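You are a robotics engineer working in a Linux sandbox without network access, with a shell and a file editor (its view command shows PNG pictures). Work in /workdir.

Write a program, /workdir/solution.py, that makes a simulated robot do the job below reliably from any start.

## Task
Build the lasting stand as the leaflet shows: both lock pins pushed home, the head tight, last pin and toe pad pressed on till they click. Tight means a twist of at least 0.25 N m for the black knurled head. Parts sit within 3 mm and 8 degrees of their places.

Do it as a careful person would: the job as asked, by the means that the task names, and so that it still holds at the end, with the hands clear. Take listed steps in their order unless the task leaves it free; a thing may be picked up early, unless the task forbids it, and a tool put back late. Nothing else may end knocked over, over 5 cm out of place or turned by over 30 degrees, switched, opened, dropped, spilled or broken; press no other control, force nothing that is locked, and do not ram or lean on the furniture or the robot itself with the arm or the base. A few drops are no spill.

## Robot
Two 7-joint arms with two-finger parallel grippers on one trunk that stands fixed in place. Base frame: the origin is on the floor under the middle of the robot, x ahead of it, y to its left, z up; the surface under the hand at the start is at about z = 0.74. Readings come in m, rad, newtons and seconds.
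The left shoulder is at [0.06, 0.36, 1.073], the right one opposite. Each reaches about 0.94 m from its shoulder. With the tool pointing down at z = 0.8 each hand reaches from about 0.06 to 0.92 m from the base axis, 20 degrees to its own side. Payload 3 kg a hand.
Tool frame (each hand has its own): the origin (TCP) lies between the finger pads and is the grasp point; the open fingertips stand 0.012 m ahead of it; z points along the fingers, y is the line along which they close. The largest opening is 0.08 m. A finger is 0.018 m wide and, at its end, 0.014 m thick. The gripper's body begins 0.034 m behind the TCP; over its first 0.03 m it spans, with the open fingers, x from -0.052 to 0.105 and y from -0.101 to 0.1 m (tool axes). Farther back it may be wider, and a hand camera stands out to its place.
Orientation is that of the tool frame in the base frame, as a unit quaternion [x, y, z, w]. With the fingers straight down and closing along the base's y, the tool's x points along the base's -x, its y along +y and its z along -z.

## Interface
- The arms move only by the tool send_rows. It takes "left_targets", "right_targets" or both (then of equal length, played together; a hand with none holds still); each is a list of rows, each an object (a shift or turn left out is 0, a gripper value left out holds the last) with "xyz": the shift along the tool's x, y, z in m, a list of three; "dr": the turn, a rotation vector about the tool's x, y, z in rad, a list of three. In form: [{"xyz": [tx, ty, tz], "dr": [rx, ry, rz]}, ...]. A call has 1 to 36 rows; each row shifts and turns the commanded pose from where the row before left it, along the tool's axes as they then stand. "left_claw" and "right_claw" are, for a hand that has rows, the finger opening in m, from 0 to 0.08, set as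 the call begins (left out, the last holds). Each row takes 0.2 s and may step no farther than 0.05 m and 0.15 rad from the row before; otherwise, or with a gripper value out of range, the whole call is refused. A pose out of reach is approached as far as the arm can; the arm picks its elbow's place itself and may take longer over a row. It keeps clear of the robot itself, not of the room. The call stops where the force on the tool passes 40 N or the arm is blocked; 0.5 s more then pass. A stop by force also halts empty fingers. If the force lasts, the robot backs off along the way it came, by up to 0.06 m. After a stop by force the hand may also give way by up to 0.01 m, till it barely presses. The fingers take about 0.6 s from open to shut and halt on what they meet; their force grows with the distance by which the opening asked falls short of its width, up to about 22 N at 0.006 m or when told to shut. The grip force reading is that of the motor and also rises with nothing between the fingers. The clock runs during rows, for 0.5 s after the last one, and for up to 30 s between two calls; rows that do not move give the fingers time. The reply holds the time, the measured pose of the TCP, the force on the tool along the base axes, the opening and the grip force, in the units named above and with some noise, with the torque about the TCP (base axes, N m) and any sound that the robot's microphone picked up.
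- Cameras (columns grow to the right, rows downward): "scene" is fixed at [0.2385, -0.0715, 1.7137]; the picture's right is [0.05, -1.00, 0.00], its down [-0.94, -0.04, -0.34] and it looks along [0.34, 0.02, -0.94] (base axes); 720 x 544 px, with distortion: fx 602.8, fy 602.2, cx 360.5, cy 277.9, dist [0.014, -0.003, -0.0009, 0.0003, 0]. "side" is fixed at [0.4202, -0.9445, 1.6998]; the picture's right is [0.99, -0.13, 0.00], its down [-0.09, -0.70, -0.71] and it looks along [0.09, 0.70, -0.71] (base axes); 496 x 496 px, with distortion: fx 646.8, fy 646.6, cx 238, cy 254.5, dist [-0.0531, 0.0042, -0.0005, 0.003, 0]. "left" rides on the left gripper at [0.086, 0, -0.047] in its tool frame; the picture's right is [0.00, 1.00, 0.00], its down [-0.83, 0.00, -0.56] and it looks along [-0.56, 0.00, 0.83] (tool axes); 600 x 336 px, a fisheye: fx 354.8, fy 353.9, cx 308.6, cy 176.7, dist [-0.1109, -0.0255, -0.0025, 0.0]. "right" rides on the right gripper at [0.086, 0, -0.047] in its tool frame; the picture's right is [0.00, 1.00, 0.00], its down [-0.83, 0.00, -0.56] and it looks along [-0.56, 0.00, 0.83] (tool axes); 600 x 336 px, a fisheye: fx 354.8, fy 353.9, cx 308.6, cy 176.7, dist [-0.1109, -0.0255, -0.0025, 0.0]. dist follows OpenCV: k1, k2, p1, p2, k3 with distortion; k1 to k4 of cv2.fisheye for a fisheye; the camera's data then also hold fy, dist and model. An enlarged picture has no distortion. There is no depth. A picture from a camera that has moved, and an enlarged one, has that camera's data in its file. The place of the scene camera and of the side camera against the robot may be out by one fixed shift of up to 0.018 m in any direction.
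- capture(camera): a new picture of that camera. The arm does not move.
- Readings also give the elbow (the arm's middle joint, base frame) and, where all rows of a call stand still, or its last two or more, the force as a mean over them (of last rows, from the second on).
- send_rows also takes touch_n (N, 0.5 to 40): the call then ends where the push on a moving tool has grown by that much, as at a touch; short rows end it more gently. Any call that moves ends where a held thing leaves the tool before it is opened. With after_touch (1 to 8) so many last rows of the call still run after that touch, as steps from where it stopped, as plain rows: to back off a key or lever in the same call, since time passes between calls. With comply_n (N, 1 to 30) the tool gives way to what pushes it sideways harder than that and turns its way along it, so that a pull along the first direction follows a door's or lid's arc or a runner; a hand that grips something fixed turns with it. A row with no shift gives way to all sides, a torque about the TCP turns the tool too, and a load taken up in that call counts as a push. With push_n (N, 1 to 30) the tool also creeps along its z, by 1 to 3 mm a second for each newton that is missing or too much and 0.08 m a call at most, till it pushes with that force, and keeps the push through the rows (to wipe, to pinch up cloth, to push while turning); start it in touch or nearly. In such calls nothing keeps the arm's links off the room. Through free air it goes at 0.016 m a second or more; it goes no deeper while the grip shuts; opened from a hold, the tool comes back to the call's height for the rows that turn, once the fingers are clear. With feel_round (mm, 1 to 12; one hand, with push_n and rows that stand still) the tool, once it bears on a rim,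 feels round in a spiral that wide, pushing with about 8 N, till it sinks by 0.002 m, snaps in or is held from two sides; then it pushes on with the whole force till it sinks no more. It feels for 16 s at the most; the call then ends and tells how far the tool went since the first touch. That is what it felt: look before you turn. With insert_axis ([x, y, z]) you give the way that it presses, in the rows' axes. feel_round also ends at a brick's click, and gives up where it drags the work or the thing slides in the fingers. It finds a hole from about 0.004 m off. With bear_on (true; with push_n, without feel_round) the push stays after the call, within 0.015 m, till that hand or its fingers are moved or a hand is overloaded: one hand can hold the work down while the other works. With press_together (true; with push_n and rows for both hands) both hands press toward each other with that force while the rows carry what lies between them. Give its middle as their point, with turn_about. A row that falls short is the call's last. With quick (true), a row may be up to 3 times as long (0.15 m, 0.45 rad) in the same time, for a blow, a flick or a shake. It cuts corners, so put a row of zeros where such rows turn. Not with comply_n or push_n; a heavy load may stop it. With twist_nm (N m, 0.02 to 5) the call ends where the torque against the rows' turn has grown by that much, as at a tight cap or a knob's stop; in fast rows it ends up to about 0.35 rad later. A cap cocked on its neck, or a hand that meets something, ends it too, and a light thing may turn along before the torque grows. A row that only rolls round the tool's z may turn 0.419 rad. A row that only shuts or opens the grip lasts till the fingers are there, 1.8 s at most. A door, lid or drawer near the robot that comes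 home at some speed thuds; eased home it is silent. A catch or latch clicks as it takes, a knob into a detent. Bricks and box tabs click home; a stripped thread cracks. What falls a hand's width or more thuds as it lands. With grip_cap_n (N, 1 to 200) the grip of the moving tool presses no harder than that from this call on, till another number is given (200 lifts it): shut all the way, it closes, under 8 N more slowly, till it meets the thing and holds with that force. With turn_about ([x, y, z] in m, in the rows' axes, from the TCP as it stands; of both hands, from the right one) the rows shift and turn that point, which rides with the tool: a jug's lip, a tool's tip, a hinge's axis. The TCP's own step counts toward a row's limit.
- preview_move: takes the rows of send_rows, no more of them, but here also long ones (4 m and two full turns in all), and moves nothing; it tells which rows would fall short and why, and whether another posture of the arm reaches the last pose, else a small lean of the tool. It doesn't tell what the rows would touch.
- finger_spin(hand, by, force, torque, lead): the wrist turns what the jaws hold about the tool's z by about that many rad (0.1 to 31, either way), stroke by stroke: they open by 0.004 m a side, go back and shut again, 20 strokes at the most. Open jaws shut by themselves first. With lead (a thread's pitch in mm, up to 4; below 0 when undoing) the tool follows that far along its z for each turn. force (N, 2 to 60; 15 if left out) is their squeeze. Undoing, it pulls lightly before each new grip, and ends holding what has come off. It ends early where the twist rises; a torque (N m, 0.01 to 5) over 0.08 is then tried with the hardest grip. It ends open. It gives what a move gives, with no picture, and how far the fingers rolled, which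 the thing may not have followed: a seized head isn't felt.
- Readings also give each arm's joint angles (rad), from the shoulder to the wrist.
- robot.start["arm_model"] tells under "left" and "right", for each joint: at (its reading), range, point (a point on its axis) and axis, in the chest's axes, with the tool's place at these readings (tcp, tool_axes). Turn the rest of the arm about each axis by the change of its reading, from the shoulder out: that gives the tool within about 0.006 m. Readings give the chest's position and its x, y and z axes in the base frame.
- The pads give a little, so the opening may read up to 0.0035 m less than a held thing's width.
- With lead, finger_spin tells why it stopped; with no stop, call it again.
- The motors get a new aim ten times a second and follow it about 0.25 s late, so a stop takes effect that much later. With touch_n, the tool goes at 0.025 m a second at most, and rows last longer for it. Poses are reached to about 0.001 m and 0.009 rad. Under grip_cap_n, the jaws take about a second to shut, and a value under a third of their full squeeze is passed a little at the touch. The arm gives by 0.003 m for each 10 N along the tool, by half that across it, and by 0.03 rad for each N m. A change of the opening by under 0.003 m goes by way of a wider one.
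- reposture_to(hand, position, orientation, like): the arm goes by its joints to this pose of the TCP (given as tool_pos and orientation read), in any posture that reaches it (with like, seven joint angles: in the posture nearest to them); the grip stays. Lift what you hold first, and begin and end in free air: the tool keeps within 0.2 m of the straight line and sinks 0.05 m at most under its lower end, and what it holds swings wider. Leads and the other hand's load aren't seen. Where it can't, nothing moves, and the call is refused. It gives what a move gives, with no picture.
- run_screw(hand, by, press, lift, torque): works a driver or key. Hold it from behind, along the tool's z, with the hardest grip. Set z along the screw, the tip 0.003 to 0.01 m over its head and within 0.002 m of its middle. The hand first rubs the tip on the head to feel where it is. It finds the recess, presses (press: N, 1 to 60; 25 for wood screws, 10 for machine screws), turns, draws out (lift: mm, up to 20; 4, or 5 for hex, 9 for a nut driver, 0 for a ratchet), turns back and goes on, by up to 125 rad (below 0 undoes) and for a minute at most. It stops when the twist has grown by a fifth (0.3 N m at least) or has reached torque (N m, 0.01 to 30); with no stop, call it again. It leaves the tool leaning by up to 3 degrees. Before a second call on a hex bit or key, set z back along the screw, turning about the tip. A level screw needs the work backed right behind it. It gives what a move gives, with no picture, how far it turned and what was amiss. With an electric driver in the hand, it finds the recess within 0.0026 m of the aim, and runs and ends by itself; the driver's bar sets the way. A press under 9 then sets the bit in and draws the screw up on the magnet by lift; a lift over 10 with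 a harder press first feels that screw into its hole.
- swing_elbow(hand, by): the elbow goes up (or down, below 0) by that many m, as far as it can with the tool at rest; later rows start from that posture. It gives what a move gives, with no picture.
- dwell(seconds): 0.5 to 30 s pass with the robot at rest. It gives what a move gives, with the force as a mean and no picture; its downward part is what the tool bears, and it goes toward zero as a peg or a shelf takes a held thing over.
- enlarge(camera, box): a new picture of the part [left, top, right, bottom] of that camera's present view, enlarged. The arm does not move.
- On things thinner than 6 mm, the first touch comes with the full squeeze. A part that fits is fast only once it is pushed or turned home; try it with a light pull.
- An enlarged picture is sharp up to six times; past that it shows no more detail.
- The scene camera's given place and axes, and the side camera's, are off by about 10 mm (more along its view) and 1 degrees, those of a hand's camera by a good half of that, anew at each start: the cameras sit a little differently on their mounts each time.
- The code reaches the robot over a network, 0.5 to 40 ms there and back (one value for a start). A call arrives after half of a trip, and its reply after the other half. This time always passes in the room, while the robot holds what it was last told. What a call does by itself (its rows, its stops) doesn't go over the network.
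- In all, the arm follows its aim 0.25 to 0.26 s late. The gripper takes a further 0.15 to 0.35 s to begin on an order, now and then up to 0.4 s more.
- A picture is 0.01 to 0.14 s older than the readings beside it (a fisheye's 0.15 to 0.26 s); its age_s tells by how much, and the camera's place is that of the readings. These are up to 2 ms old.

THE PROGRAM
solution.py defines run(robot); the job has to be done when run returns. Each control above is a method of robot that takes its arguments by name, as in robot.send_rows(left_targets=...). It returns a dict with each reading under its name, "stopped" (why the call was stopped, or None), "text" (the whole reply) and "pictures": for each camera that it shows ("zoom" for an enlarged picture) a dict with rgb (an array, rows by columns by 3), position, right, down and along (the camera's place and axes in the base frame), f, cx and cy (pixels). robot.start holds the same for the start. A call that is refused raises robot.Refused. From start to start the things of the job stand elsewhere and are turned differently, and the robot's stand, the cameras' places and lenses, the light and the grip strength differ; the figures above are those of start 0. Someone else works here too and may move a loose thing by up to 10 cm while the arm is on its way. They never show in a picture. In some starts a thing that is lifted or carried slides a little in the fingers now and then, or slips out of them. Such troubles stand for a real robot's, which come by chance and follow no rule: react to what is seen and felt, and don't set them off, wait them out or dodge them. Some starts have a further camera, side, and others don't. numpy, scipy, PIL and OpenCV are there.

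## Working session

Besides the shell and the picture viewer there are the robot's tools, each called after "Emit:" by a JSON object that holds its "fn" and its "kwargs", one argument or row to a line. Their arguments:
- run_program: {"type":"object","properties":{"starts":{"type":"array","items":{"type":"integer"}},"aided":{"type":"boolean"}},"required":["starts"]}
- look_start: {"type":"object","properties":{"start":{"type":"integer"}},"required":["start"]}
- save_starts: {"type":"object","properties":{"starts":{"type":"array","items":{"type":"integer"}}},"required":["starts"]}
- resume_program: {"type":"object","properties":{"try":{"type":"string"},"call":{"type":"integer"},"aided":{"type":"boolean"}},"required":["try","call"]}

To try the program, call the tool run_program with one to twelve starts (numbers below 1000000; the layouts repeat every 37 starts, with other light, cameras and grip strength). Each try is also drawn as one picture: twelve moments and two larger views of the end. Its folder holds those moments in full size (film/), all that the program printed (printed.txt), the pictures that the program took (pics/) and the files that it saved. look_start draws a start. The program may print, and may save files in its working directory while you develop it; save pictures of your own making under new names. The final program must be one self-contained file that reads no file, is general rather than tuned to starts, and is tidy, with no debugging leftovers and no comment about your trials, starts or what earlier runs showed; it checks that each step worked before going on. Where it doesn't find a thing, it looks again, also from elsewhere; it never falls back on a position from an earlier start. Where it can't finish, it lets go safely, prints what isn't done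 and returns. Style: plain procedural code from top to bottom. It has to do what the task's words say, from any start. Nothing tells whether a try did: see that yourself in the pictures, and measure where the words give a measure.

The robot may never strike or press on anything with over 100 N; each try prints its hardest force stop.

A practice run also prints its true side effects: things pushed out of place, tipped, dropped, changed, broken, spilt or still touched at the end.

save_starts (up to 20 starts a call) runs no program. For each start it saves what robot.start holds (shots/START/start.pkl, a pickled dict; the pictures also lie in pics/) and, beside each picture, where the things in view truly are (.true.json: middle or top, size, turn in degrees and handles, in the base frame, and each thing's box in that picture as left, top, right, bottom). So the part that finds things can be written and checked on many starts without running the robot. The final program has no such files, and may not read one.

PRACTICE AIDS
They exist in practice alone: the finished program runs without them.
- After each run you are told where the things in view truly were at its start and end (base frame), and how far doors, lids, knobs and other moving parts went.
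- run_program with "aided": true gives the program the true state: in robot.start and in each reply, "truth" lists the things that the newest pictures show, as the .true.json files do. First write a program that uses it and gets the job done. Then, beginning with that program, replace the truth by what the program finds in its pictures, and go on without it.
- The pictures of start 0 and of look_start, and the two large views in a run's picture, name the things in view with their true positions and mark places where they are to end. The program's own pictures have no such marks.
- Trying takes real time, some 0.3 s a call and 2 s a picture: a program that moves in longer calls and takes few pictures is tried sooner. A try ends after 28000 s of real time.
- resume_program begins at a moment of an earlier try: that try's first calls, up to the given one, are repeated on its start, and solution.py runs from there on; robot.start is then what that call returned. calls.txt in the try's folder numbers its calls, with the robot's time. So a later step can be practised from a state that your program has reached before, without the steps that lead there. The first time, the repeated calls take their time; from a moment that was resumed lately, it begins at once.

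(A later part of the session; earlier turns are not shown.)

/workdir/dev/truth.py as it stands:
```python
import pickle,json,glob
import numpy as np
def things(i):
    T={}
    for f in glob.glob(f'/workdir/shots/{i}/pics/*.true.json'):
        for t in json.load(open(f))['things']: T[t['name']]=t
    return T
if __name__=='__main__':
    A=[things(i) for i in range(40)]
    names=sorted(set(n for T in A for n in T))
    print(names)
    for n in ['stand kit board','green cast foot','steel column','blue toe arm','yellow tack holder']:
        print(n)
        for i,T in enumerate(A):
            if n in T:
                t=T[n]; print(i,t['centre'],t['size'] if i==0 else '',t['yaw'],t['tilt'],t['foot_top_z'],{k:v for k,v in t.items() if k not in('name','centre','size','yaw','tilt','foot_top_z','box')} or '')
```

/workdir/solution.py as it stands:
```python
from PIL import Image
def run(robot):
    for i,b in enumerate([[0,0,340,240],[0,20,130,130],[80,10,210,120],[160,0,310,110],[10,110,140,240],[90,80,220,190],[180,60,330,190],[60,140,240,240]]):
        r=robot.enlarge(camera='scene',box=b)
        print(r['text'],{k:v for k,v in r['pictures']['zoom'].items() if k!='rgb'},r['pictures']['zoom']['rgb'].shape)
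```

Emit:
{"fn": "run_program", "kwargs": {
  "starts": [6]
}}

```text
start 6: the program ran to its end; ended at 0 s after 8 calls; force stops 0; side effects: none; picture: runs/003_start6/film.png
truly, at the start (base frame, m): steel column middle [0.833, 0.141, 0.823], turned 66.0 degrees; red lock pin middle [0.625, -0.07, 0.765], turned -90.0 degrees; yellow tack holder middle [0.644, 0.303, 0.765], turned -60.0 degrees; brass height ring middle [0.827, 0.499, 0.753], turned 161.0 degrees; blue toe arm middle [0.511, 0.017, 0.759], turned -86.0 degrees; square toe post middle [0.79, -0.08, 0.801], turned -90.0 degrees; white lock pin middle [0.62, -0.14, 0.765], turned -90.0 degrees; black knurled head middle [0.825, 0.057, 0.77], turned -97.0 degrees; steel last pin middle [0.79, -0.18, 0.792], turned -90.0 degrees; rubber toe pad middle [0.864, -0.176, 0.76], turned 100.0 degrees; green cast foot middle [0.725, 0.121, 0.785], turned -90.0 degrees; stand kit board middle [0.705, 0.12, 0.759], turned -90.0 degrees; black heel top piece middle [0.807, -0.307, 0.759], turned 0.0 degrees
truly, at the end (base frame, m): steel column middle [0.833, 0.141, 0.823], turned 66.0 degrees; red lock pin middle [0.625, -0.07, 0.765], turned -90.0 degrees; yellow tack holder middle [0.644, 0.303, 0.765], turned -60.0 degrees; brass height ring middle [0.827, 0.499, 0.753], turned 161.0 degrees; blue toe arm middle [0.511, 0.017, 0.759], turned -86.0 degrees; square toe post middle [0.79, -0.08, 0.801], turned -90.0 degrees; white lock pin middle [0.62, -0.14, 0.765], turned -90.0 degrees; black knurled head middle [0.825, 0.057, 0.77], turned -97.0 degrees; steel last pin middle [0.79, -0.18, 0.792], turned -90.0 degrees; rubber toe pad middle [0.864, -0.176, 0.76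], turned 100.0 degrees; green cast foot middle [0.725, 0.121, 0.785], turned -90.0 degrees; stand kit board middle [0.705, 0.12, 0.759], turned -90.0 degrees; black heel top piece middle [0.807, -0.307, 0.759], turned 0.0 degrees
2.12 times; it has an f, cx and cy of its own {'position': array([0.4091, 0.2394, 1.813 ]), 'right': array([-0.4022, -0.9155,  0.    ]), 'down': array([-0.8842,  0.3885, -0.2593]), 'along': array([ 0.2374, -0.1043, -0.9658]), 'f': 1492.6, 'cx': 763.3, 'cy': 592.9, 'age_s': 0.02} (546, 720, 3)
4.98 times; it has an f, cx and cy of its own {'position': array([0.4091, 0.2394, 1.813 ]), 'right': array([-0.4022, -0.9155,  0.    ]), 'down': array([-0.8842,  0.3885, -0.2593]), 'along': array([ 0.2374, -0.1043, -0.9658]), 'f': 3497.4, 'cx': 1825.5, 'cy': 1279.5, 'age_s': 0.05} (546, 720, 3)
4.98 times; it has an f, cx and cy of its own {'position': array([0.4091, 0.2394, 1.813 ]), 'right': array([-0.4022, -0.9155,  0.    ]), 'down': array([-0.8842,  0.3885, -0.2593]), 'along': array([ 0.2374, -0.1043, -0.9658]), 'f': 3497.4, 'cx': 1429.7, 'cy': 1330.2, 'age_s': 0.024} (546, 720, 3)
4.81 times; it has an f, cx and cy of its own {'position': array([0.4091, 0.2394, 1.813 ]), 'right': array([-0.4022, -0.9155,  0.    ]), 'down': array([-0.8842,  0.3885, -0.2593]), 'along': array([ 0.2374, -0.1043, -0.9658]), 'f': 3379.8, 'cx': 962.4, 'cy': 1342.8, 'age_s': 0.044} (546, 720, 3)
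4.21 times; it has an f, cx and cy of its own {'position': array([0.4091, 0.2394, 1.813 ]), 'right': array([-0.4022, -0.9155,  0.    ]), 'down': array([-0.8842,  0.3885, -0.2593]), 'along': array([ 0.2374, -0.1043, -0.9658]), 'f': 2955.8, 'cx': 1547.3, 'cy': 704.9, 'age_s': 0.04} (546, 720, 3)
4.97 times; it has an f, cx and cy of its own {'position': array([0.4091, 0.2394, 1.813 ]), 'right': array([-0.4022, -0.9155,  0.    ]), 'down': array([-0.8842,  0.3885, -0.2593]), 'along': array([ 0.2374, -0.1043, -0.9658]), 'f': 3492.2, 'cx': 1379.3, 'cy': 982.2, 'age_s': 0.027} (546, 720, 3)
4.21 times; it has an f, cx and cy of its own {'position': array([0.4091, 0.2394, 1.813 ]), 'right': array([-0.4022, -0.9155,  0.    ]), 'down': array([-0.8842,  0.3885, -0.2593]), 'along': array([ 0.2374, -0.1043, -0.9658]), 'f': 2957.6, 'cx': 803.5, 'cy': 916.1, 'age_s': 0.047} (546, 720, 3)
4.01 times; it has an f, cx and cy of its own {'position': array([0.4091, 0.2394, 1.813 ]), 'right': array([-0.4022, -0.9155,  0.    ]), 'down': array([-0.8842,  0.3885, -0.2593]), 'along': array([ 0.2374, -0.1043, -0.9658]), 'f': 2818.5, 'cx': 1202.8, 'cy': 625.4, 'age_s': 0.02} (546, 720, 3)
```

```bash
cd /workdir; ls -R runs/003_start6 | head -50; cat > dev/mont.py <<'E'
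import sys
from PIL import Image, ImageDraw
def mont(files,out,cols=3,scale=1.0):
    ims=[Image.open(f).convert('RGB') for f in files]
    ims=[i.resize((int(i.width*scale),int(i.height*scale)),Image.LANCZOS) for i in ims]
    w=max(i.width for i in ims);h=max(i.height for i in ims)
    rows=(len(ims)+cols-1)//cols
    W=Image.new('RGB',(w*cols,h*rows))
    d=ImageDraw.Draw(W)
    for k,i in enumerate(ims):
        W.paste(i,(w*(k%cols),h*(k//cols)))
        d.text((w*(k%cols)+3,h*(k//cols)+3),files[k][-40:],fill=(255,255,0))
    W.save(out)
if __name__=='__main__':
    mont(sys.argv[4:],sys.argv[1],int(sys.argv[2]),float(sys.argv[3]))
E
python3 dev/mont.py /tmp/m.png 3 1 runs/003_start6/pics/*zoom.png
```

```text
runs/003_start6:
calls.txt
film
film.png
pics
printed.txt
solution.py

runs/003_start6/film:
00_0s.png
01_0s.png
02_0s.png
03_0s.png
04_0s.png
05_0s.png
06_0s.png
07_0s.png
08_0s.png
09_0s.png
10_0s.png
11_0s.png

runs/003_start6/pics:
000_left.json
000_left.png
000_right.json
000_right.png
000_scene.json
000_scene.png
000_side.json
000_side.png
001_zoom.json
001_zoom.png
002_zoom.json
002_zoom.png
003_zoom.json
003_zoom.png
004_zoom.json
004_zoom.png
005_zoom.json
005_zoom.png
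006_zoom.json
006_zoom.png
007_zoom.json
007_zoom.png
008_zoom.json
008_zoom.png
```

View /tmp/m.png

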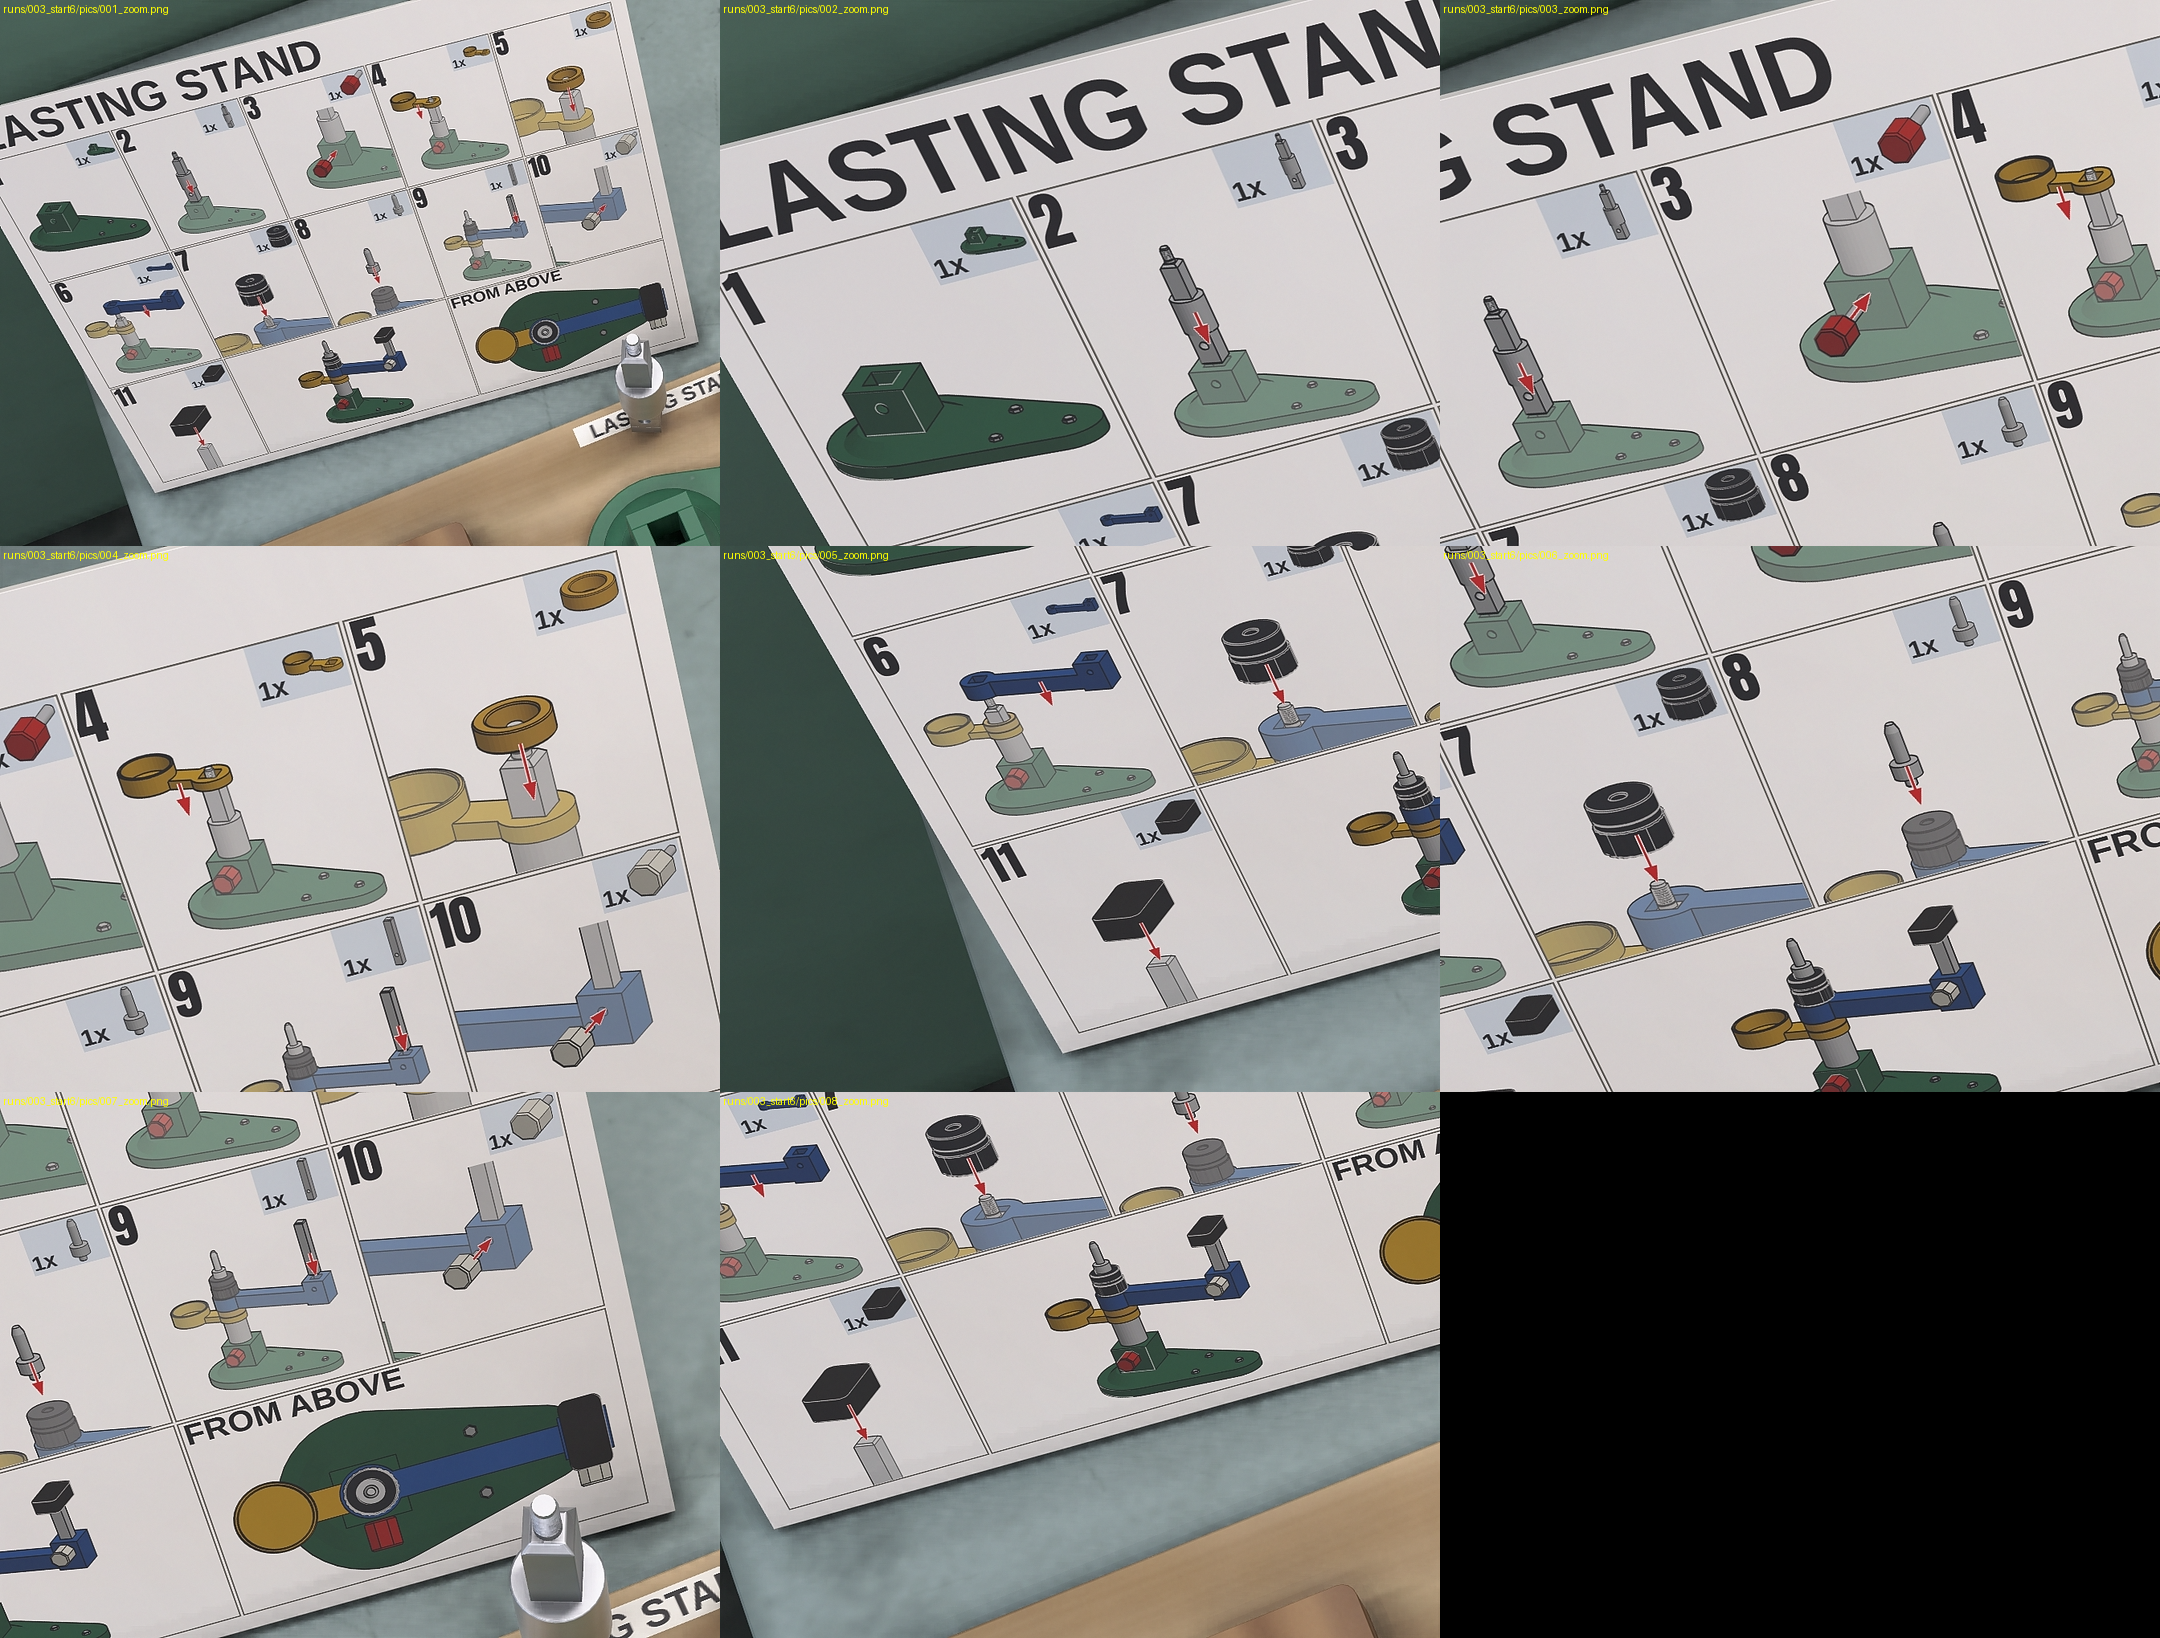

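View /workdir/runs/003_start6/film.png

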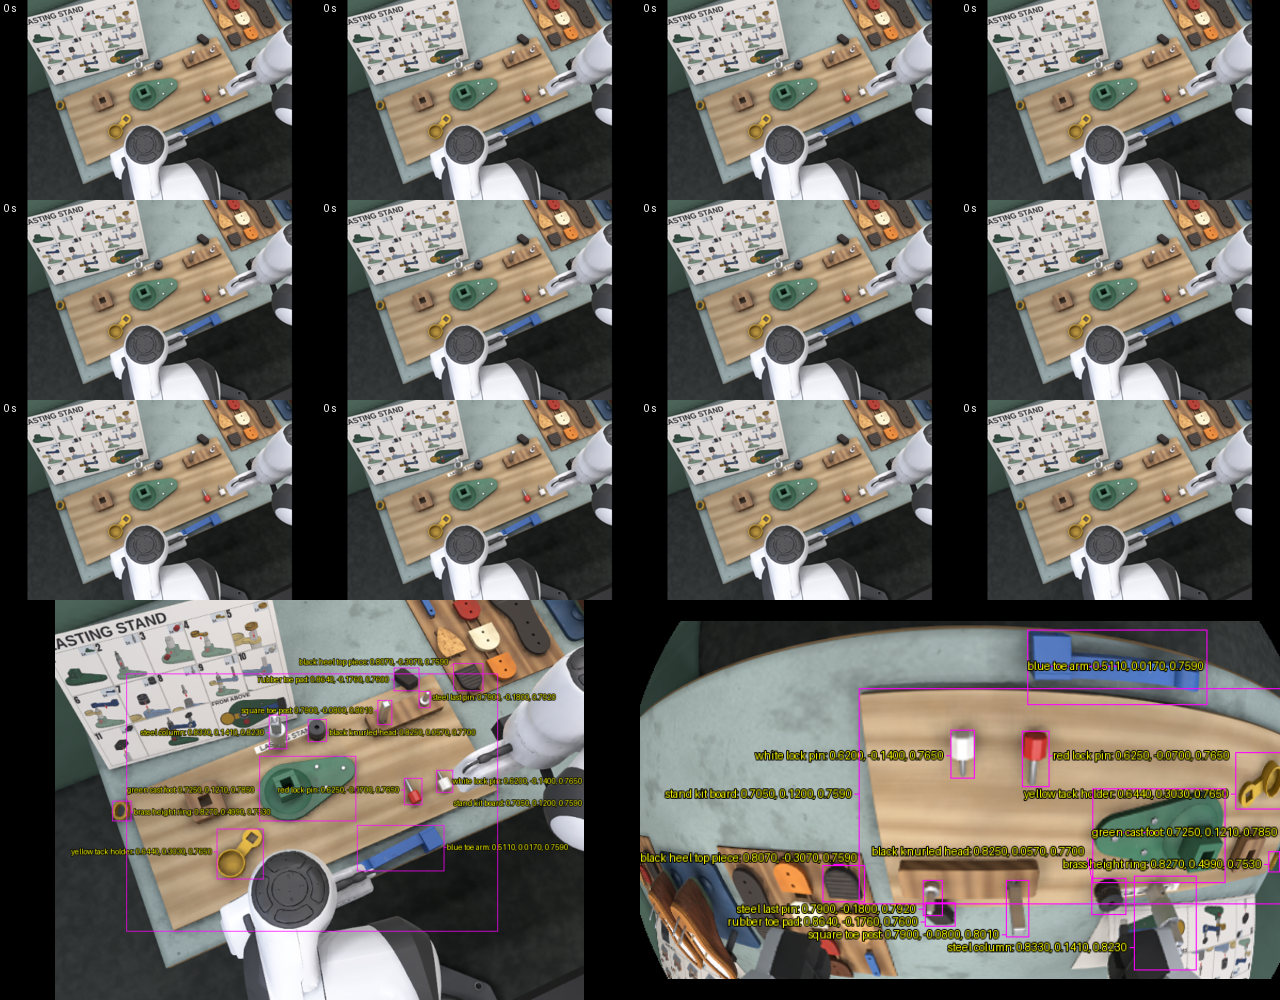

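```bash
cd /workdir; cat > /tmp/a.py <<'E'
import sys; sys.path.insert(0,'dev')
from truth import *
A=[things(i) for i in range(37)]
for i,T in enumerate(A):
    if 'green cast foot' in T: o=np.array(T['green cast foot']['centre'])
    else: o=np.array(T['stand kit board']['centre'])+[.02,.001,0]
    o[2]=0
    s='%2d foot %.3f %.3f|'%(i,o[0],o[1])
    for n in ['brass height ring','black knurled head','rubber toe pad']:
        if n in T:
            t=T[n]; c=np.array(t['centre'])-o
            s+=' %s %6.3f %6.3f %.3f y%4d t%3d|'%(n.split()[-1],*c,t['yaw'],t['tilt'])
        else: s+=' %s none|'%n
    print(s)
for n in ['red lock pin','white lock pin','square toe post','steel last pin','stand leaflet']:
    S=set()
    for i,T in enumerate(A):
        if 'green cast foot' in T: o=np.array(T['green cast foot']['centre'])
        else: o=np.array(T['stand kit board']['centre'])+[.02,.001,0]
        o[2]=0
        if n in T: S.add((tuple(np.round(np.array(T[n]['centre'])-o,3).tolist()),T[n]['yaw'],T[n]['tilt']))
    print(n,S)
for i in range(40):
    s=pickle.load(open(f'shots/{i}/start.pkl','rb'))
    P=s['pictures']
    print(i,s['left_tool_pos'],s['right_tool_pos'],s['chest position'][2],P['scene']['position'],P['scene']['f'],P['left']['f'],P['left']['rgb'].shape[:2],'side' in P)
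E
python3 /tmp/a.py
```

```text
 0 foot 0.625 -0.029| ring -0.153  0.311 0.760 y-149 t  0| head  0.003 -0.189 0.770 y-131 t  0| pad -0.075 -0.347 0.763 y 124 t  0|
 1 foot 0.625 0.071| ring  0.092  0.353 0.760 y 155 t  0| head  0.153 -0.149 0.756 y -66 t  0| pad -0.136 -0.319 0.763 y -71 t  0|
 2 foot 0.675 -0.029| ring -0.117  0.113 0.760 y -85 t  0| head -0.193 -0.096 0.756 y 175 t  0| pad -0.007 -0.250 0.763 y 132 t  0|
 3 foot 0.575 -0.029| ring -0.021  0.334 0.760 y 119 t  0| head  0.109 -0.192 0.770 y 168 t  0| pad -0.003 -0.255 0.763 y-147 t  0|
 4 foot 0.725 0.071| ring -0.161  0.218 0.760 y-164 t  0| head -0.158 -0.341 0.770 y  46 t  0| pad  0.152 -0.342 0.756 y  38 t 18|
 5 foot 0.625 -0.079| ring  0.100  0.207 0.760 y-173 t  0| head -0.002 -0.396 0.756 y  -6 t  0| pad  0.141 -0.317 0.759 y-121 t 22|
 6 foot 0.725 0.121| ring  0.102  0.378 0.753 y 161 t 22| head  0.100 -0.064 0.770 y -97 t  0| pad  0.139 -0.297 0.760 y 100 t 24|
 7 foot 0.725 0.021| ring -0.009  0.376 0.753 y -81 t 23| head  0.042 -0.149 0.770 y -18 t  0| pad  0.150 -0.307 0.757 y  75 t 17|
 8 foot 0.625 0.071| ring  0.067  0.343 0.760 y 143 t  0| head  0.125 -0.153 0.770 y  12 t  0| pad -0.031 -0.264 0.763 y-170 t  0|
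 9 foot 0.625 0.021| ring  0.103  0.186 0.760 y  98 t  0| head  0.009 -0.381 0.762 y-175 t 24| pad  0.142 -0.141 0.759 y -42 t 23|
10 foot 0.725 0.071| ring -0.025  0.302 0.760 y 162 t  0| head -0.096 -0.400 0.758 y   5 t 94| pad  0.006 -0.340 0.763 y  76 t  0|
11 foot 0.725 0.071| ring -0.001  0.370 0.755 y  63 t 29| head  0.115 -0.278 0.770 y -32 t  0| pad  0.098 -0.072 0.763 y  13 t  0|
12 foot 0.575 0.071| ring -0.047  0.144 0.760 y-168 t  0| head -0.206 -0.250 0.756 y -67 t  0| pad -0.207 -0.104 0.749 y  16 t  0|
13 foot 0.675 0.071| ring -0.086  0.273 0.760 y 129 t  0| head -0.045 -0.292 0.770 y-175 t  0| pad -0.050 -0.356 0.763 y  19 t  0|
14 foot 0.625 0.121| ring -0.096  0.194 0.760 y -10 t  0| head  0.002 -0.244 0.770 y -55 t  0| pad  0.147 -0.342 0.757 y 138 t 20|
15 foot 0.575 0.121| ring  0.087  0.339 0.760 y 146 t  0| head -0.008 -0.150 0.770 y -14 t  0| pad -0.041 -0.384 0.757 y 142 t 16|
16 foot 0.575 -0.029| ring  0.088  0.271 0.760 y 175 t  0| head -0.208 -0.067 0.756 y  67 t  0| pad -0.195 -0.173 0.756 y-131 t 16|
17 foot 0.675 0.121| ring -0.066  0.177 0.760 y-101 t  0| head  0.151 -0.125 0.756 y 173 t  0| pad -0.003 -0.348 0.763 y-140 t  0|
18 foot 0.625 0.021| ring -0.061  0.204 0.760 y  82 t  0| head  0.001 -0.397 0.758 y   9 t 90| pad  0.157 -0.208 0.756 y 128 t 15|
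19 foot 0.625 -0.029| ring -0.050  0.232 0.760 y -14 t  0| head  0.006 -0.170 0.770 y  77 t  0| pad -0.187 -0.283 0.758 y-105 t 18|
20 foot 0.625 0.121| ring  0.104  0.277 0.760 y  80 t  0| head  0.129 -0.092 0.770 y  14 t  0| pad -0.103 -0.322 0.763 y -28 t  0|
21 foot 0.625 0.121| ring -0.096  0.146 0.760 y-173 t  0| head  0.125 -0.250 0.770 y -57 t  0| pad -0.179 -0.255 0.760 y -76 t 23|
22 foot 0.775 0.021| ring -0.013  0.203 0.760 y -99 t  0| head -0.098 -0.392 0.758 y-178 t 90| pad -0.001 -0.315 0.763 y -54 t  0|
23 foot 0.625 0.021| ring -0.046  0.162 0.760 y-123 t  0| head  0.128 -0.259 0.770 y -12 t  0| pad  0.154 -0.094 0.755 y 159 t 30|
24 foot 0.625 0.021| ring  0.091  0.317 0.760 y-136 t  0| head -0.103 -0.014 0.770 y -63 t  0| pad  0.124 -0.190 0.763 y 171 t  0|
25 foot 0.725 0.071| ring -0.191  0.181 0.746 y -58 t  0| head -0.043 -0.391 0.759 y   1 t 90| pad  0.015 -0.318 0.763 y 178 t  0|
26 foot 0.725 -0.029| ring  0.113  0.124 0.760 y -87 t  0| head  0.146 -0.096 0.763 y  74 t 30| pad -0.024 -0.191 0.763 y  15 t  0|
27 foot 0.725 -0.079| ring -0.202  0.227 0.746 y 117 t  0| head -0.187  0.082 0.763 y  75 t 29| pad -0.013 -0.352 0.763 y  81 t  0|
28 foot 0.725 -0.029| ring  0.083  0.340 0.760 y-132 t  0| head -0.197 -0.267 0.756 y 114 t  0| pad -0.011 -0.391 0.749 y  -8 t  0|
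29 foot 0.775 -0.029| ring  0.076  0.346 0.760 y -19 t  0| head -0.207 -0.058 0.756 y  -1 t  0| pad  0.114 -0.156 0.763 y  77 t  0|
30 foot 0.625 -0.029| ring -0.178  0.165 0.756 y 130 t 34| head  0.150 -0.318 0.763 y-152 t 25| pad -0.017 -0.182 0.763 y  32 t  0|
31 foot 0.625 0.071| ring  0.020  0.339 0.760 y  31 t  0| head  0.105  0.055 0.770 y -80 t  0| pad -0.065 -0.379 0.755 y -87 t 29|
32 foot 0.725 0.071| ring -0.199  0.169 0.746 y  41 t  0| head -0.165 -0.292 0.770 y -79 t  0| pad -0.189 -0.157 0.749 y 170 t  0|
33 foot 0.575 -0.029| ring  0.020  0.336 0.760 y -15 t  0| head -0.096 -0.383 0.762 y-109 t 23| pad -0.164 -0.229 0.763 y  -9 t  0|
34 foot 0.775 0.071| ring -0.019  0.167 0.760 y-100 t  0| head  0.158 -0.336 0.758 y -88 t 90| pad -0.096 -0.326 0.763 y 116 t  0|
35 foot 0.675 0.121| ring -0.021  0.192 0.760 y-135 t  0| head  0.164 -0.203 0.759 y -94 t 90| pad -0.083 -0.324 0.763 y 162 t  0|
36 foot 0.625 -0.029| ring -0.187  0.149 0.753 y -92 t 23| head  0.160 -0.292 0.756 y -91 t  0| pad -0.191 -0.291 0.756 y-149 t 19|
red lock pin {((-0.1, -0.191, 0.765), -90.0, 90)}
white lock pin {((-0.105, -0.261, 0.765), -90.0, 90)}
square toe post {((0.065, -0.201, 0.801), -90.0, 0)}
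steel last pin {((0.065, -0.301, 0.792), -90.0, 0)}
stand leaflet {((0.324, 0.071, 0.873), -104.0, 0), ((0.297, 0.103, 0.873), -103.0, 0), ((0.27, 0.131, 0.873), -94.0, 0), ((0.274, 0.117, 0.873), -84.0, 0), ((0.313, 0.13, 0.873), -79.0, 0), ((0.31, 0.111, 0.873), -97.0, 0)}
0 [0.5572, 0.161, 1.0187] [0.5753, -0.2954, 1.0735] 1.0729 [ 0.2385 -0.0715  1.7137] 602.8 354.8 (336, 600) True
1 [0.4304, 0.2854, 1.0593] [0.493, -0.1926, 1.0164] 1.0732 [0.324  0.1397 1.7578] 673.9 354.8 (336, 600) True
2 [0.679, 0.1233, 1.1056] [0.4569, -0.3436, 1.0543] 1.0732 [ 0.7168 -0.1607  1.7911] 543.3 354.8 (336, 600) True
3 [0.5484, 0.1647, 1.007] [0.4773, -0.3095, 1.076] 1.073 [ 0.717  -0.1596  1.707 ] 515.1 354.8 (336, 600) True
4 [0.4917, 0.2167, 1.0106] [0.5745, -0.2252, 1.0286] 1.073 [0.3196 0.3881 2.1361] 737.4 354.8 (336, 600) True
5 [0.5186, 0.1949, 1.0575] [0.5677, -0.3006, 1.0579] 1.0729 [0.6366 0.1094 1.7813] 491.6 354.8 (336, 600) True
6 [0.4657, 0.2376, 1.0523] [0.5394, -0.1336, 1.053] 1.073 [0.4091 0.2394 1.813 ] 702.5 354.8 (336, 600) True
7 [0.4695, 0.2626, 1.1043] [0.5393, -0.2604, 1.0492] 1.0731 [0.4529 0.2136 1.7993] 634.0 354.8 (336, 600) True
8 [0.5914, 0.3612, 1.0697] [0.4993, -0.1711, 1.0151] 1.0729 [0.3692 0.0535 1.7543] 490.6 354.8 (336, 600) True
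9 [0.5689, 0.2323, 1.0767] [0.583, -0.2489, 1.0034] 1.0732 [0.6866 0.2089 1.7657] 490.6 354.8 (336, 600) True
10 [0.4646, 0.239, 1.0785] [0.4884, -0.1653, 1.1068] 1.073 [0.4976 0.084  1.7954] 582.2 354.8 (336, 600) True
11 [0.6096, 0.3024, 1.0589] [0.5839, -0.143, 1.0843] 1.0731 [0.8661 0.3462 1.7407] 494.8 354.8 (336, 600) True
12 [0.5682, 0.3705, 1.0084] [0.545, -0.1129, 1.0721] 1.073 [0.7666 0.2015 1.758 ] 552.7 354.8 (336, 600) True
13 [0.4746, 0.272, 1.0082] [0.4891, -0.1911, 1.0958] 1.073 [0.4437 0.1087 1.7799] 561.6 354.8 (336, 600) True
14 [0.4896, 0.3402, 1.0996] [0.6362, -0.2264, 1.0616] 1.0729 [ 0.6051 -0.0268  2.1761] 709.0 354.8 (336, 600) True
15 [0.4665, 0.4447, 1.015] [0.4852, -0.0076, 1.064] 1.073 [ 0.7335 -0.0419  1.7916] 556.4 354.8 (336, 600) True
16 [0.496, 0.1975, 1.0486] [0.5638, -0.3146, 1.1019] 1.0729 [ 0.2709 -0.0465  1.7603] 522.3 354.8 (336, 600) True
17 [0.4244, 0.3107, 1.0905] [0.6228, -0.1105, 1.0389] 1.0729 [0.4377 0.2007 1.8003] 683.9 354.8 (336, 600) True
18 [0.5934, 0.13, 1.0888] [0.4639, -0.2535, 1.0323] 1.073 [ 0.548  -0.1738  1.8458] 556.5 354.8 (336, 600) True
19 [0.5408, 0.1482, 1.051] [0.4872, -0.1864, 1.1028] 1.0728 [0.2106 0.2665 2.0699] 737.4 354.8 (336, 600) True
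20 [0.5167, 0.4598, 1.0319] [0.5932, -0.024, 1.0446] 1.0731 [ 0.6719 -0.1986  2.0738] 737.4 354.8 (336, 600) True
21 [0.5359, 0.3979, 1.0873] [0.4051, -0.0664, 1.076] 1.073 [ 0.6651 -0.108   1.7558] 539.4 354.8 (336, 600) True
22 [0.5141, 0.1991, 1.0042] [0.6054, -0.1964, 1.0416] 1.073 [0.4022 0.1986 1.7209] 547.0 354.8 (336, 600) True
23 [0.5208, 0.2257, 1.0336] [0.5864, -0.2586, 1.0093] 1.073 [0.4251 0.1553 1.7689] 610.6 354.8 (336, 600) True
24 [0.5356, 0.2497, 1.0903] [0.5472, -0.2007, 1.0506] 1.0731 [ 0.7223 -0.0449  1.7459] 515.3 354.8 (336, 600) True
25 [0.5965, 0.2626, 1.1087] [0.5187, -0.1367, 1.065] 1.073 [0.8596 0.1726 1.7334] 530.0 354.8 (336, 600) True
26 [0.548, 0.1883, 1.0777] [0.5975, -0.2729, 1.0119] 1.0731 [0.7791 0.2234 2.0991] 737.4 354.8 (336, 600) True
27 [0.5144, 0.15, 1.0887] [0.4735, -0.2602, 1.0648] 1.0731 [ 0.2857 -0.3832  2.0708] 735.5 354.8 (336, 600) True
28 [0.5909, 0.2544, 1.0528] [0.469, -0.2204, 1.0708] 1.0729 [ 0.4444 -0.2724  1.7691] 593.2 354.8 (336, 600) True
29 [0.5961, 0.2073, 1.0254] [0.5649, -0.255, 1.0216] 1.0731 [ 0.4432 -0.0658  1.7593] 630.5 354.8 (336, 600) True
30 [0.5466, 0.2598, 1.0794] [0.6026, -0.3402, 1.0132] 1.0732 [0.408  0.0439 1.7809] 590.9 354.8 (336, 600) True
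31 [0.5493, 0.3488, 1.0969] [0.5955, -0.1841, 1.0961] 1.0729 [0.6002 0.1474 1.7806] 518.1 354.8 (336, 600) True
32 [0.5193, 0.2948, 1.0003] [0.6443, -0.2453, 1.1036] 1.073 [0.4566 0.0531 1.746 ] 566.6 354.8 (336, 600) True
33 [0.5333, 0.1379, 1.0197] [0.614, -0.332, 1.0385] 1.0729 [0.2174 0.2498 2.0889] 737.4 354.8 (336, 600) True
34 [0.4969, 0.28, 1.0609] [0.5385, -0.1132, 1.0698] 1.073 [0.54   0.1325 1.8224] 634.2 354.8 (336, 600) True
35 [0.5628, 0.3858, 1.1003] [0.6202, -0.1378, 1.05] 1.0731 [0.3264 0.4121 2.1058] 712.7 354.8 (336, 600) True
36 [0.5342, 0.1333, 1.0554] [0.5794, -0.3192, 1.0739] 1.0731 [0.866  0.0518 1.7516] 611.9 354.8 (336, 600) True
37 [0.5676, 0.2378, 1.1088] [0.5545, -0.3439, 1.0248] 1.0729 [ 0.4145 -0.0359  1.762 ] 502.4 354.8 (336, 600) True
38 [0.535, 0.2843, 1.0692] [0.6007, -0.1967, 1.0271] 1.0729 [0.723  0.3298 1.7272] 488.1 354.8 (336, 600) True
39 [0.6362, 0.1839, 1.1002] [0.567, -0.3744, 1.1086] 1.0731 [ 0.2441 -0.1187  2.1042] 737.4 354.8 (336, 600) True
```

```bash
cd /workdir; cat > dev/base0.py <<'E'
import time, pickle
import numpy as np
from scipy.spatial.transform import Rotation as Rot
S={}
def call(robot,name,**k):
    t=time.time(); r=getattr(robot,name)(**k)
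    S.update({a:b for a,b in r.items() if a not in('pictures',)})
    S['dt']=time.time()-t
    return r
def pose(h):
    T=np.eye(4); T[:3,:3]=Rot.from_quat(S[h+'_orientation']).as_matrix(); T[:3,3]=S[h+'_tool_pos']; return T
def mk(R,p):
    T=np.eye(4);T[:3,:3]=R;T[:3,3]=p;return T
def rot(ax,deg): return Rot.from_euler(ax,deg,degrees=True).as_matrix()
DOWN=np.diag([-1.,1,-1])
def rows(A,B,dl=0.045,da=0.14):
    d=np.linalg.inv(A)@B; rv=Rot.from_matrix(d[:3,:3]).as_rotvec()
    n=int(max(1,np.ceil(np.linalg.norm(d[:3,3])/dl),np.ceil(np.linalg.norm(rv)/da)))
    return [dict(xyz=(Rot.from_rotvec(rv*i/n).inv().apply(d[:3,3]/n)).tolist(),dr=(rv/n).tolist()) for i in range(n)]
def go(robot,h,T,**k):
    r=call(robot,'send_rows',**{h+'_targets':rows(pose(h),T)},**k)
    P=pose(h)
    print('go',h,'t',S['time_s'],'real %.2f'%S['dt'],'err mm',np.round((P[:3,3]-T[:3,3])*1e3,2),'mrad',np.round(Rot.from_matrix(P[:3,:3]@T[:3,:3].T).as_rotvec()*1e3,1),r['stopped'],list(r.get('pictures',{})))
    return r
CAMP=np.array([.086,0,-.047]); CAMR=np.array([[0,1,0],[-.8268,0,-.5625],[-.5625,0,.8268]]).T
def lookpose(p,dist,R):
    return mk(R,np.array(p)-R@CAMR[:,2]*dist-R@CAMP)
E
cat dev/base0.py > solution.py; cat >> solution.py <<'E'
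import os
def run(robot):
    print(os.getcwd(),os.cpu_count())
    S.update(robot.start)
    print([m for m in dir(robot) if not m.startswith('_')])
    r=go(robot,'left',mk(DOWN,[.55,.25,1.0])); print(r['text']); print([k for k in r])
    for i in range(3):
        r=call(robot,'send_rows',left_targets=[{}]); print(S['left_tool_pos'],S['left_orientation'],S['time_s'],S['dt'])
    r=call(robot,'dwell',seconds=2); print(r['text'],S['dt'])
    for i in range(3): go(robot,'left',mk(DOWN,[.55,.25,1.0]))
    r=call(robot,'capture',camera='left'); print(r['text'],S['dt'],[k for k in r])
    for b in ([0,0,600,336],[150,84,450,252],[250,118,350,218],[250,140,350,196],[100,236,278,336],[132,0,468,336]):
        r=call(robot,'enlarge',camera='left',box=b); print(r['text'],S['dt'],[k for k in r],{k:(v if k!='rgb' else v.shape) for k,v in r['pictures']['zoom'].items()})
    r=call(robot,'send_rows',left_targets=[{}],left_claw=0.0); print(r['text'])
    r=call(robot,'capture',camera='left')
    r=call(robot,'enlarge',camera='left',box=[200,224,400,336])
    r=call(robot,'preview_move',left_targets=[{'xyz':[-.5,0,0]}]); print(r,S['dt'])
    r=call(robot,'preview_move',left_targets=[{'xyz':[-.1,0,0]}]); print(r,S['dt'])
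    r=call(robot,'preview_move',left_targets=[{'dr':[0,0,3]}]); print(r,S['dt'])
    r=call(robot,'preview_move',left_targets=[{'dr':[0,0,-3]}]); print(r,S['dt'])
    go(robot,'left',mk(rot('z',90)@DOWN,[.6,.2,.95]))
    go(robot,'left',mk(rot('z',-90)@DOWN,[.7,.2,.95]))
    go(robot,'left',mk(rot('z',-90)@DOWN,[.7,.2,.95]))
    go(robot,'left',mk(rot('z',-90)@DOWN,[.7,.2,.95]))
    r=call(robot,'reposture_to',hand='left',position=[.4,.5,1.05],orientation=[0,1,0,0]); print(r['text'],S['dt'])
    r=call(robot,'reposture_to',hand='right',position=[.3,-.6,1.05],orientation=[0,1,0,0]); print(r['text'],S['dt'])
    r=call(robot,'capture',camera='scene'); print(S['dt'],r.get('truth'))
E
```

```text
(no output)
```

Emit:
{"fn": "run_program", "kwargs": {
  "starts": [0],
  "aided": true
}}

```text
start 0: the program ran to its end; ended at 24 s after 29 calls; force stops 0; side effects: none; picture: runs/004_start0/film.png
truly, at the start (base frame, m): steel column middle [0.467, 0.146, 0.823], turned 48.0 degrees; red lock pin middle [0.525, -0.22, 0.765], turned -90.0 degrees; yellow tack holder middle [0.601, 0.175, 0.765], turned 82.0 degrees; brass height ring middle [0.472, 0.282, 0.76], turned -149.0 degrees; blue toe arm middle [0.474, -0.007, 0.775], turned -74.0 degrees; square toe post middle [0.69, -0.23, 0.801], turned -90.0 degrees; white lock pin middle [0.52, -0.29, 0.765], turned -90.0 degrees; black knurled head middle [0.628, -0.218, 0.77], turned -131.0 degrees; steel last pin middle [0.69, -0.33, 0.792], turned -90.0 degrees; rubber toe pad middle [0.55, -0.376, 0.763], turned 124.0 degrees; green cast foot middle [0.625, -0.029, 0.785], turned -90.0 degrees; stand kit board middle [0.605, -0.03, 0.759], turned -90.0 degrees; black heel top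 piece middle [0.708, -0.457, 0.759], turned 0.0 degrees; orange heel lift middle [0.703, -0.538, 0.758], turned 0.0 degrees; left-foot cork filler middle [0.814, -0.456, 0.757], turned 0.0 degrees; stand leaflet middle [0.938, 0.101, 0.873], turned -79.0 degrees
truly, at the end (base frame, m): steel column middle [0.467, 0.146, 0.823], turned 48.0 degrees; red lock pin middle [0.525, -0.22, 0.765], turned -90.0 degrees; yellow tack holder middle [0.601, 0.175, 0.765], turned 82.0 degrees; brass height ring middle [0.472, 0.282, 0.76], turned -149.0 degrees; blue toe arm middle [0.474, -0.007, 0.775], turned -74.0 degrees; square toe post middle [0.69, -0.23, 0.801], turned -90.0 degrees; white lock pin middle [0.52, -0.29, 0.765], turned -90.0 degrees; black knurled head middle [0.628, -0.218, 0.77], turned -131.0 degrees; steel last pin middle [0.69, -0.33, 0.792], turned -90.0 degrees; rubber toe pad middle [0.55, -0.376, 0.763], turned 124.0 degrees
0.084, -0.084, 0.04, 2.162, 0.003, 1.065, 0.122]
right_elbow: [0.1154, -0.3522, 1.3944]
chest position: [-0.0002, -0.0001, 1.0729]
chest axes: [[1.0, 0.0002, 0.0001], [-0.0002, 1.0, 0.0], [-0.0001, 0.0, 1.0]] 0.8705763816833496
time_s: 23.5
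left_tool_pos: [0.3997, 0.4998, 1.0499]
left_orientation: [0.001, 1.0, 0.0, -0.002]
left_wrist_force: [-0.2, 0.6, -0.3]
left_ft_torque: [-0.01, 0.02, 0.03]
left_opening: 0.0001
left_grip_force: 17.3
left_joint angles: [-0.428, -0.538, 0.037, 2.655, 0.021, 1.026, -0.408]
left_elbow: [-0.0211, 0.32, 1.3857]
right_tool_pos: [0.2992, -0.5997, 1.0497]
right_orientation: [-0.001, 1.0, 0.0, 0.001]
right_wrist_force: [0.3, -0.2, -0.5]
right_ft_torque: [0.0, 0.03, 0.03]
right_opening: 0.0798
right_grip_force: 0.0
right_joint angles: [-0.312, -0.712, -0.452, 2.723, -0.325, 1.1, -0.515]
right_elbow: [-0.0933, -0.3475, 1.3597]
chest position: [-0.0001, 0.0001, 1.0729]
chest axes: [[1.0, -0.0002, -0.0001], [0.0002, 1.0, -0.0001], [0.0001, 0.0001, 1.0]] 0.6943271160125732
1.1588287353515625 [{'name': 'steel column', 'centre': [0.467, 0.146, 0.823], 'size': [0.034, 0.034, 0.138], 'yaw': 48.0, 'tilt': 0, 'foot_top_z': [0.754, 0.892]}, {'name': 'red lock pin', 'centre': [0.525, -0.22, 0.765], 'size': [0.022, 0.022, 0.057], 'yaw': -90.0, 'tilt': 90, 'foot_top_z': [0.754, 0.776]}, {'name': 'yellow tack holder', 'centre': [0.601, 0.175, 0.765], 'size': [0.114, 0.056, 0.022], 'yaw': 82.0, 'tilt': 0, 'foot_top_z': [0.754, 0.776]}, {'name': 'brass height ring', 'centre': [0.472, 0.282, 0.76], 'size': [0.04, 0.04, 0.012], 'yaw': -149.0, 'tilt': 0, 'foot_top_z': [0.754, 0.766]}, {'name': 'blue toe arm', 'centre': [0.474, -0.007, 0.775], 'size': [0.188, 0.042, 0.042], 'yaw': -74.0, 'tilt': 0, 'foot_top_z': [0.754, 0.796]}, {'name': 'square toe post', 'centre': [0.69, -0.23, 0.801], 'size': [0.014, 0.014, 0.095], 'yaw': -90.0, 'tilt': 0, 'foot_top_z': [0.754, 0.849]}, {'name': 'white lock pin', 'centre': [0.52, -0.29, 0.765], 'size': [0.022, 0.022, 0.047], 'yaw': -90.0, 'tilt': 90, 'foot_top_z': [0.754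, 0.776]}, {'name': 'black knurled head', 'centre': [0.628, -0.218, 0.77], 'size': [0.038, 0.038, 0.032], 'yaw': -131.0, 'tilt': 0, 'foot_top_z': [0.754, 0.786]}, {'name': 'steel last pin', 'centre': [0.69, -0.33, 0.792], 'size': [0.02, 0.02, 0.054], 'yaw': -90.0, 'tilt': 0, 'foot_top_z': [0.765, 0.819]}, {'name': 'rubber toe pad', 'centre': [0.55, -0.376, 0.763], 'size': [0.03, 0.056, 0.018], 'yaw': 124.0, 'tilt': 0, 'foot_top_z': [0.754, 0.772]}]
```

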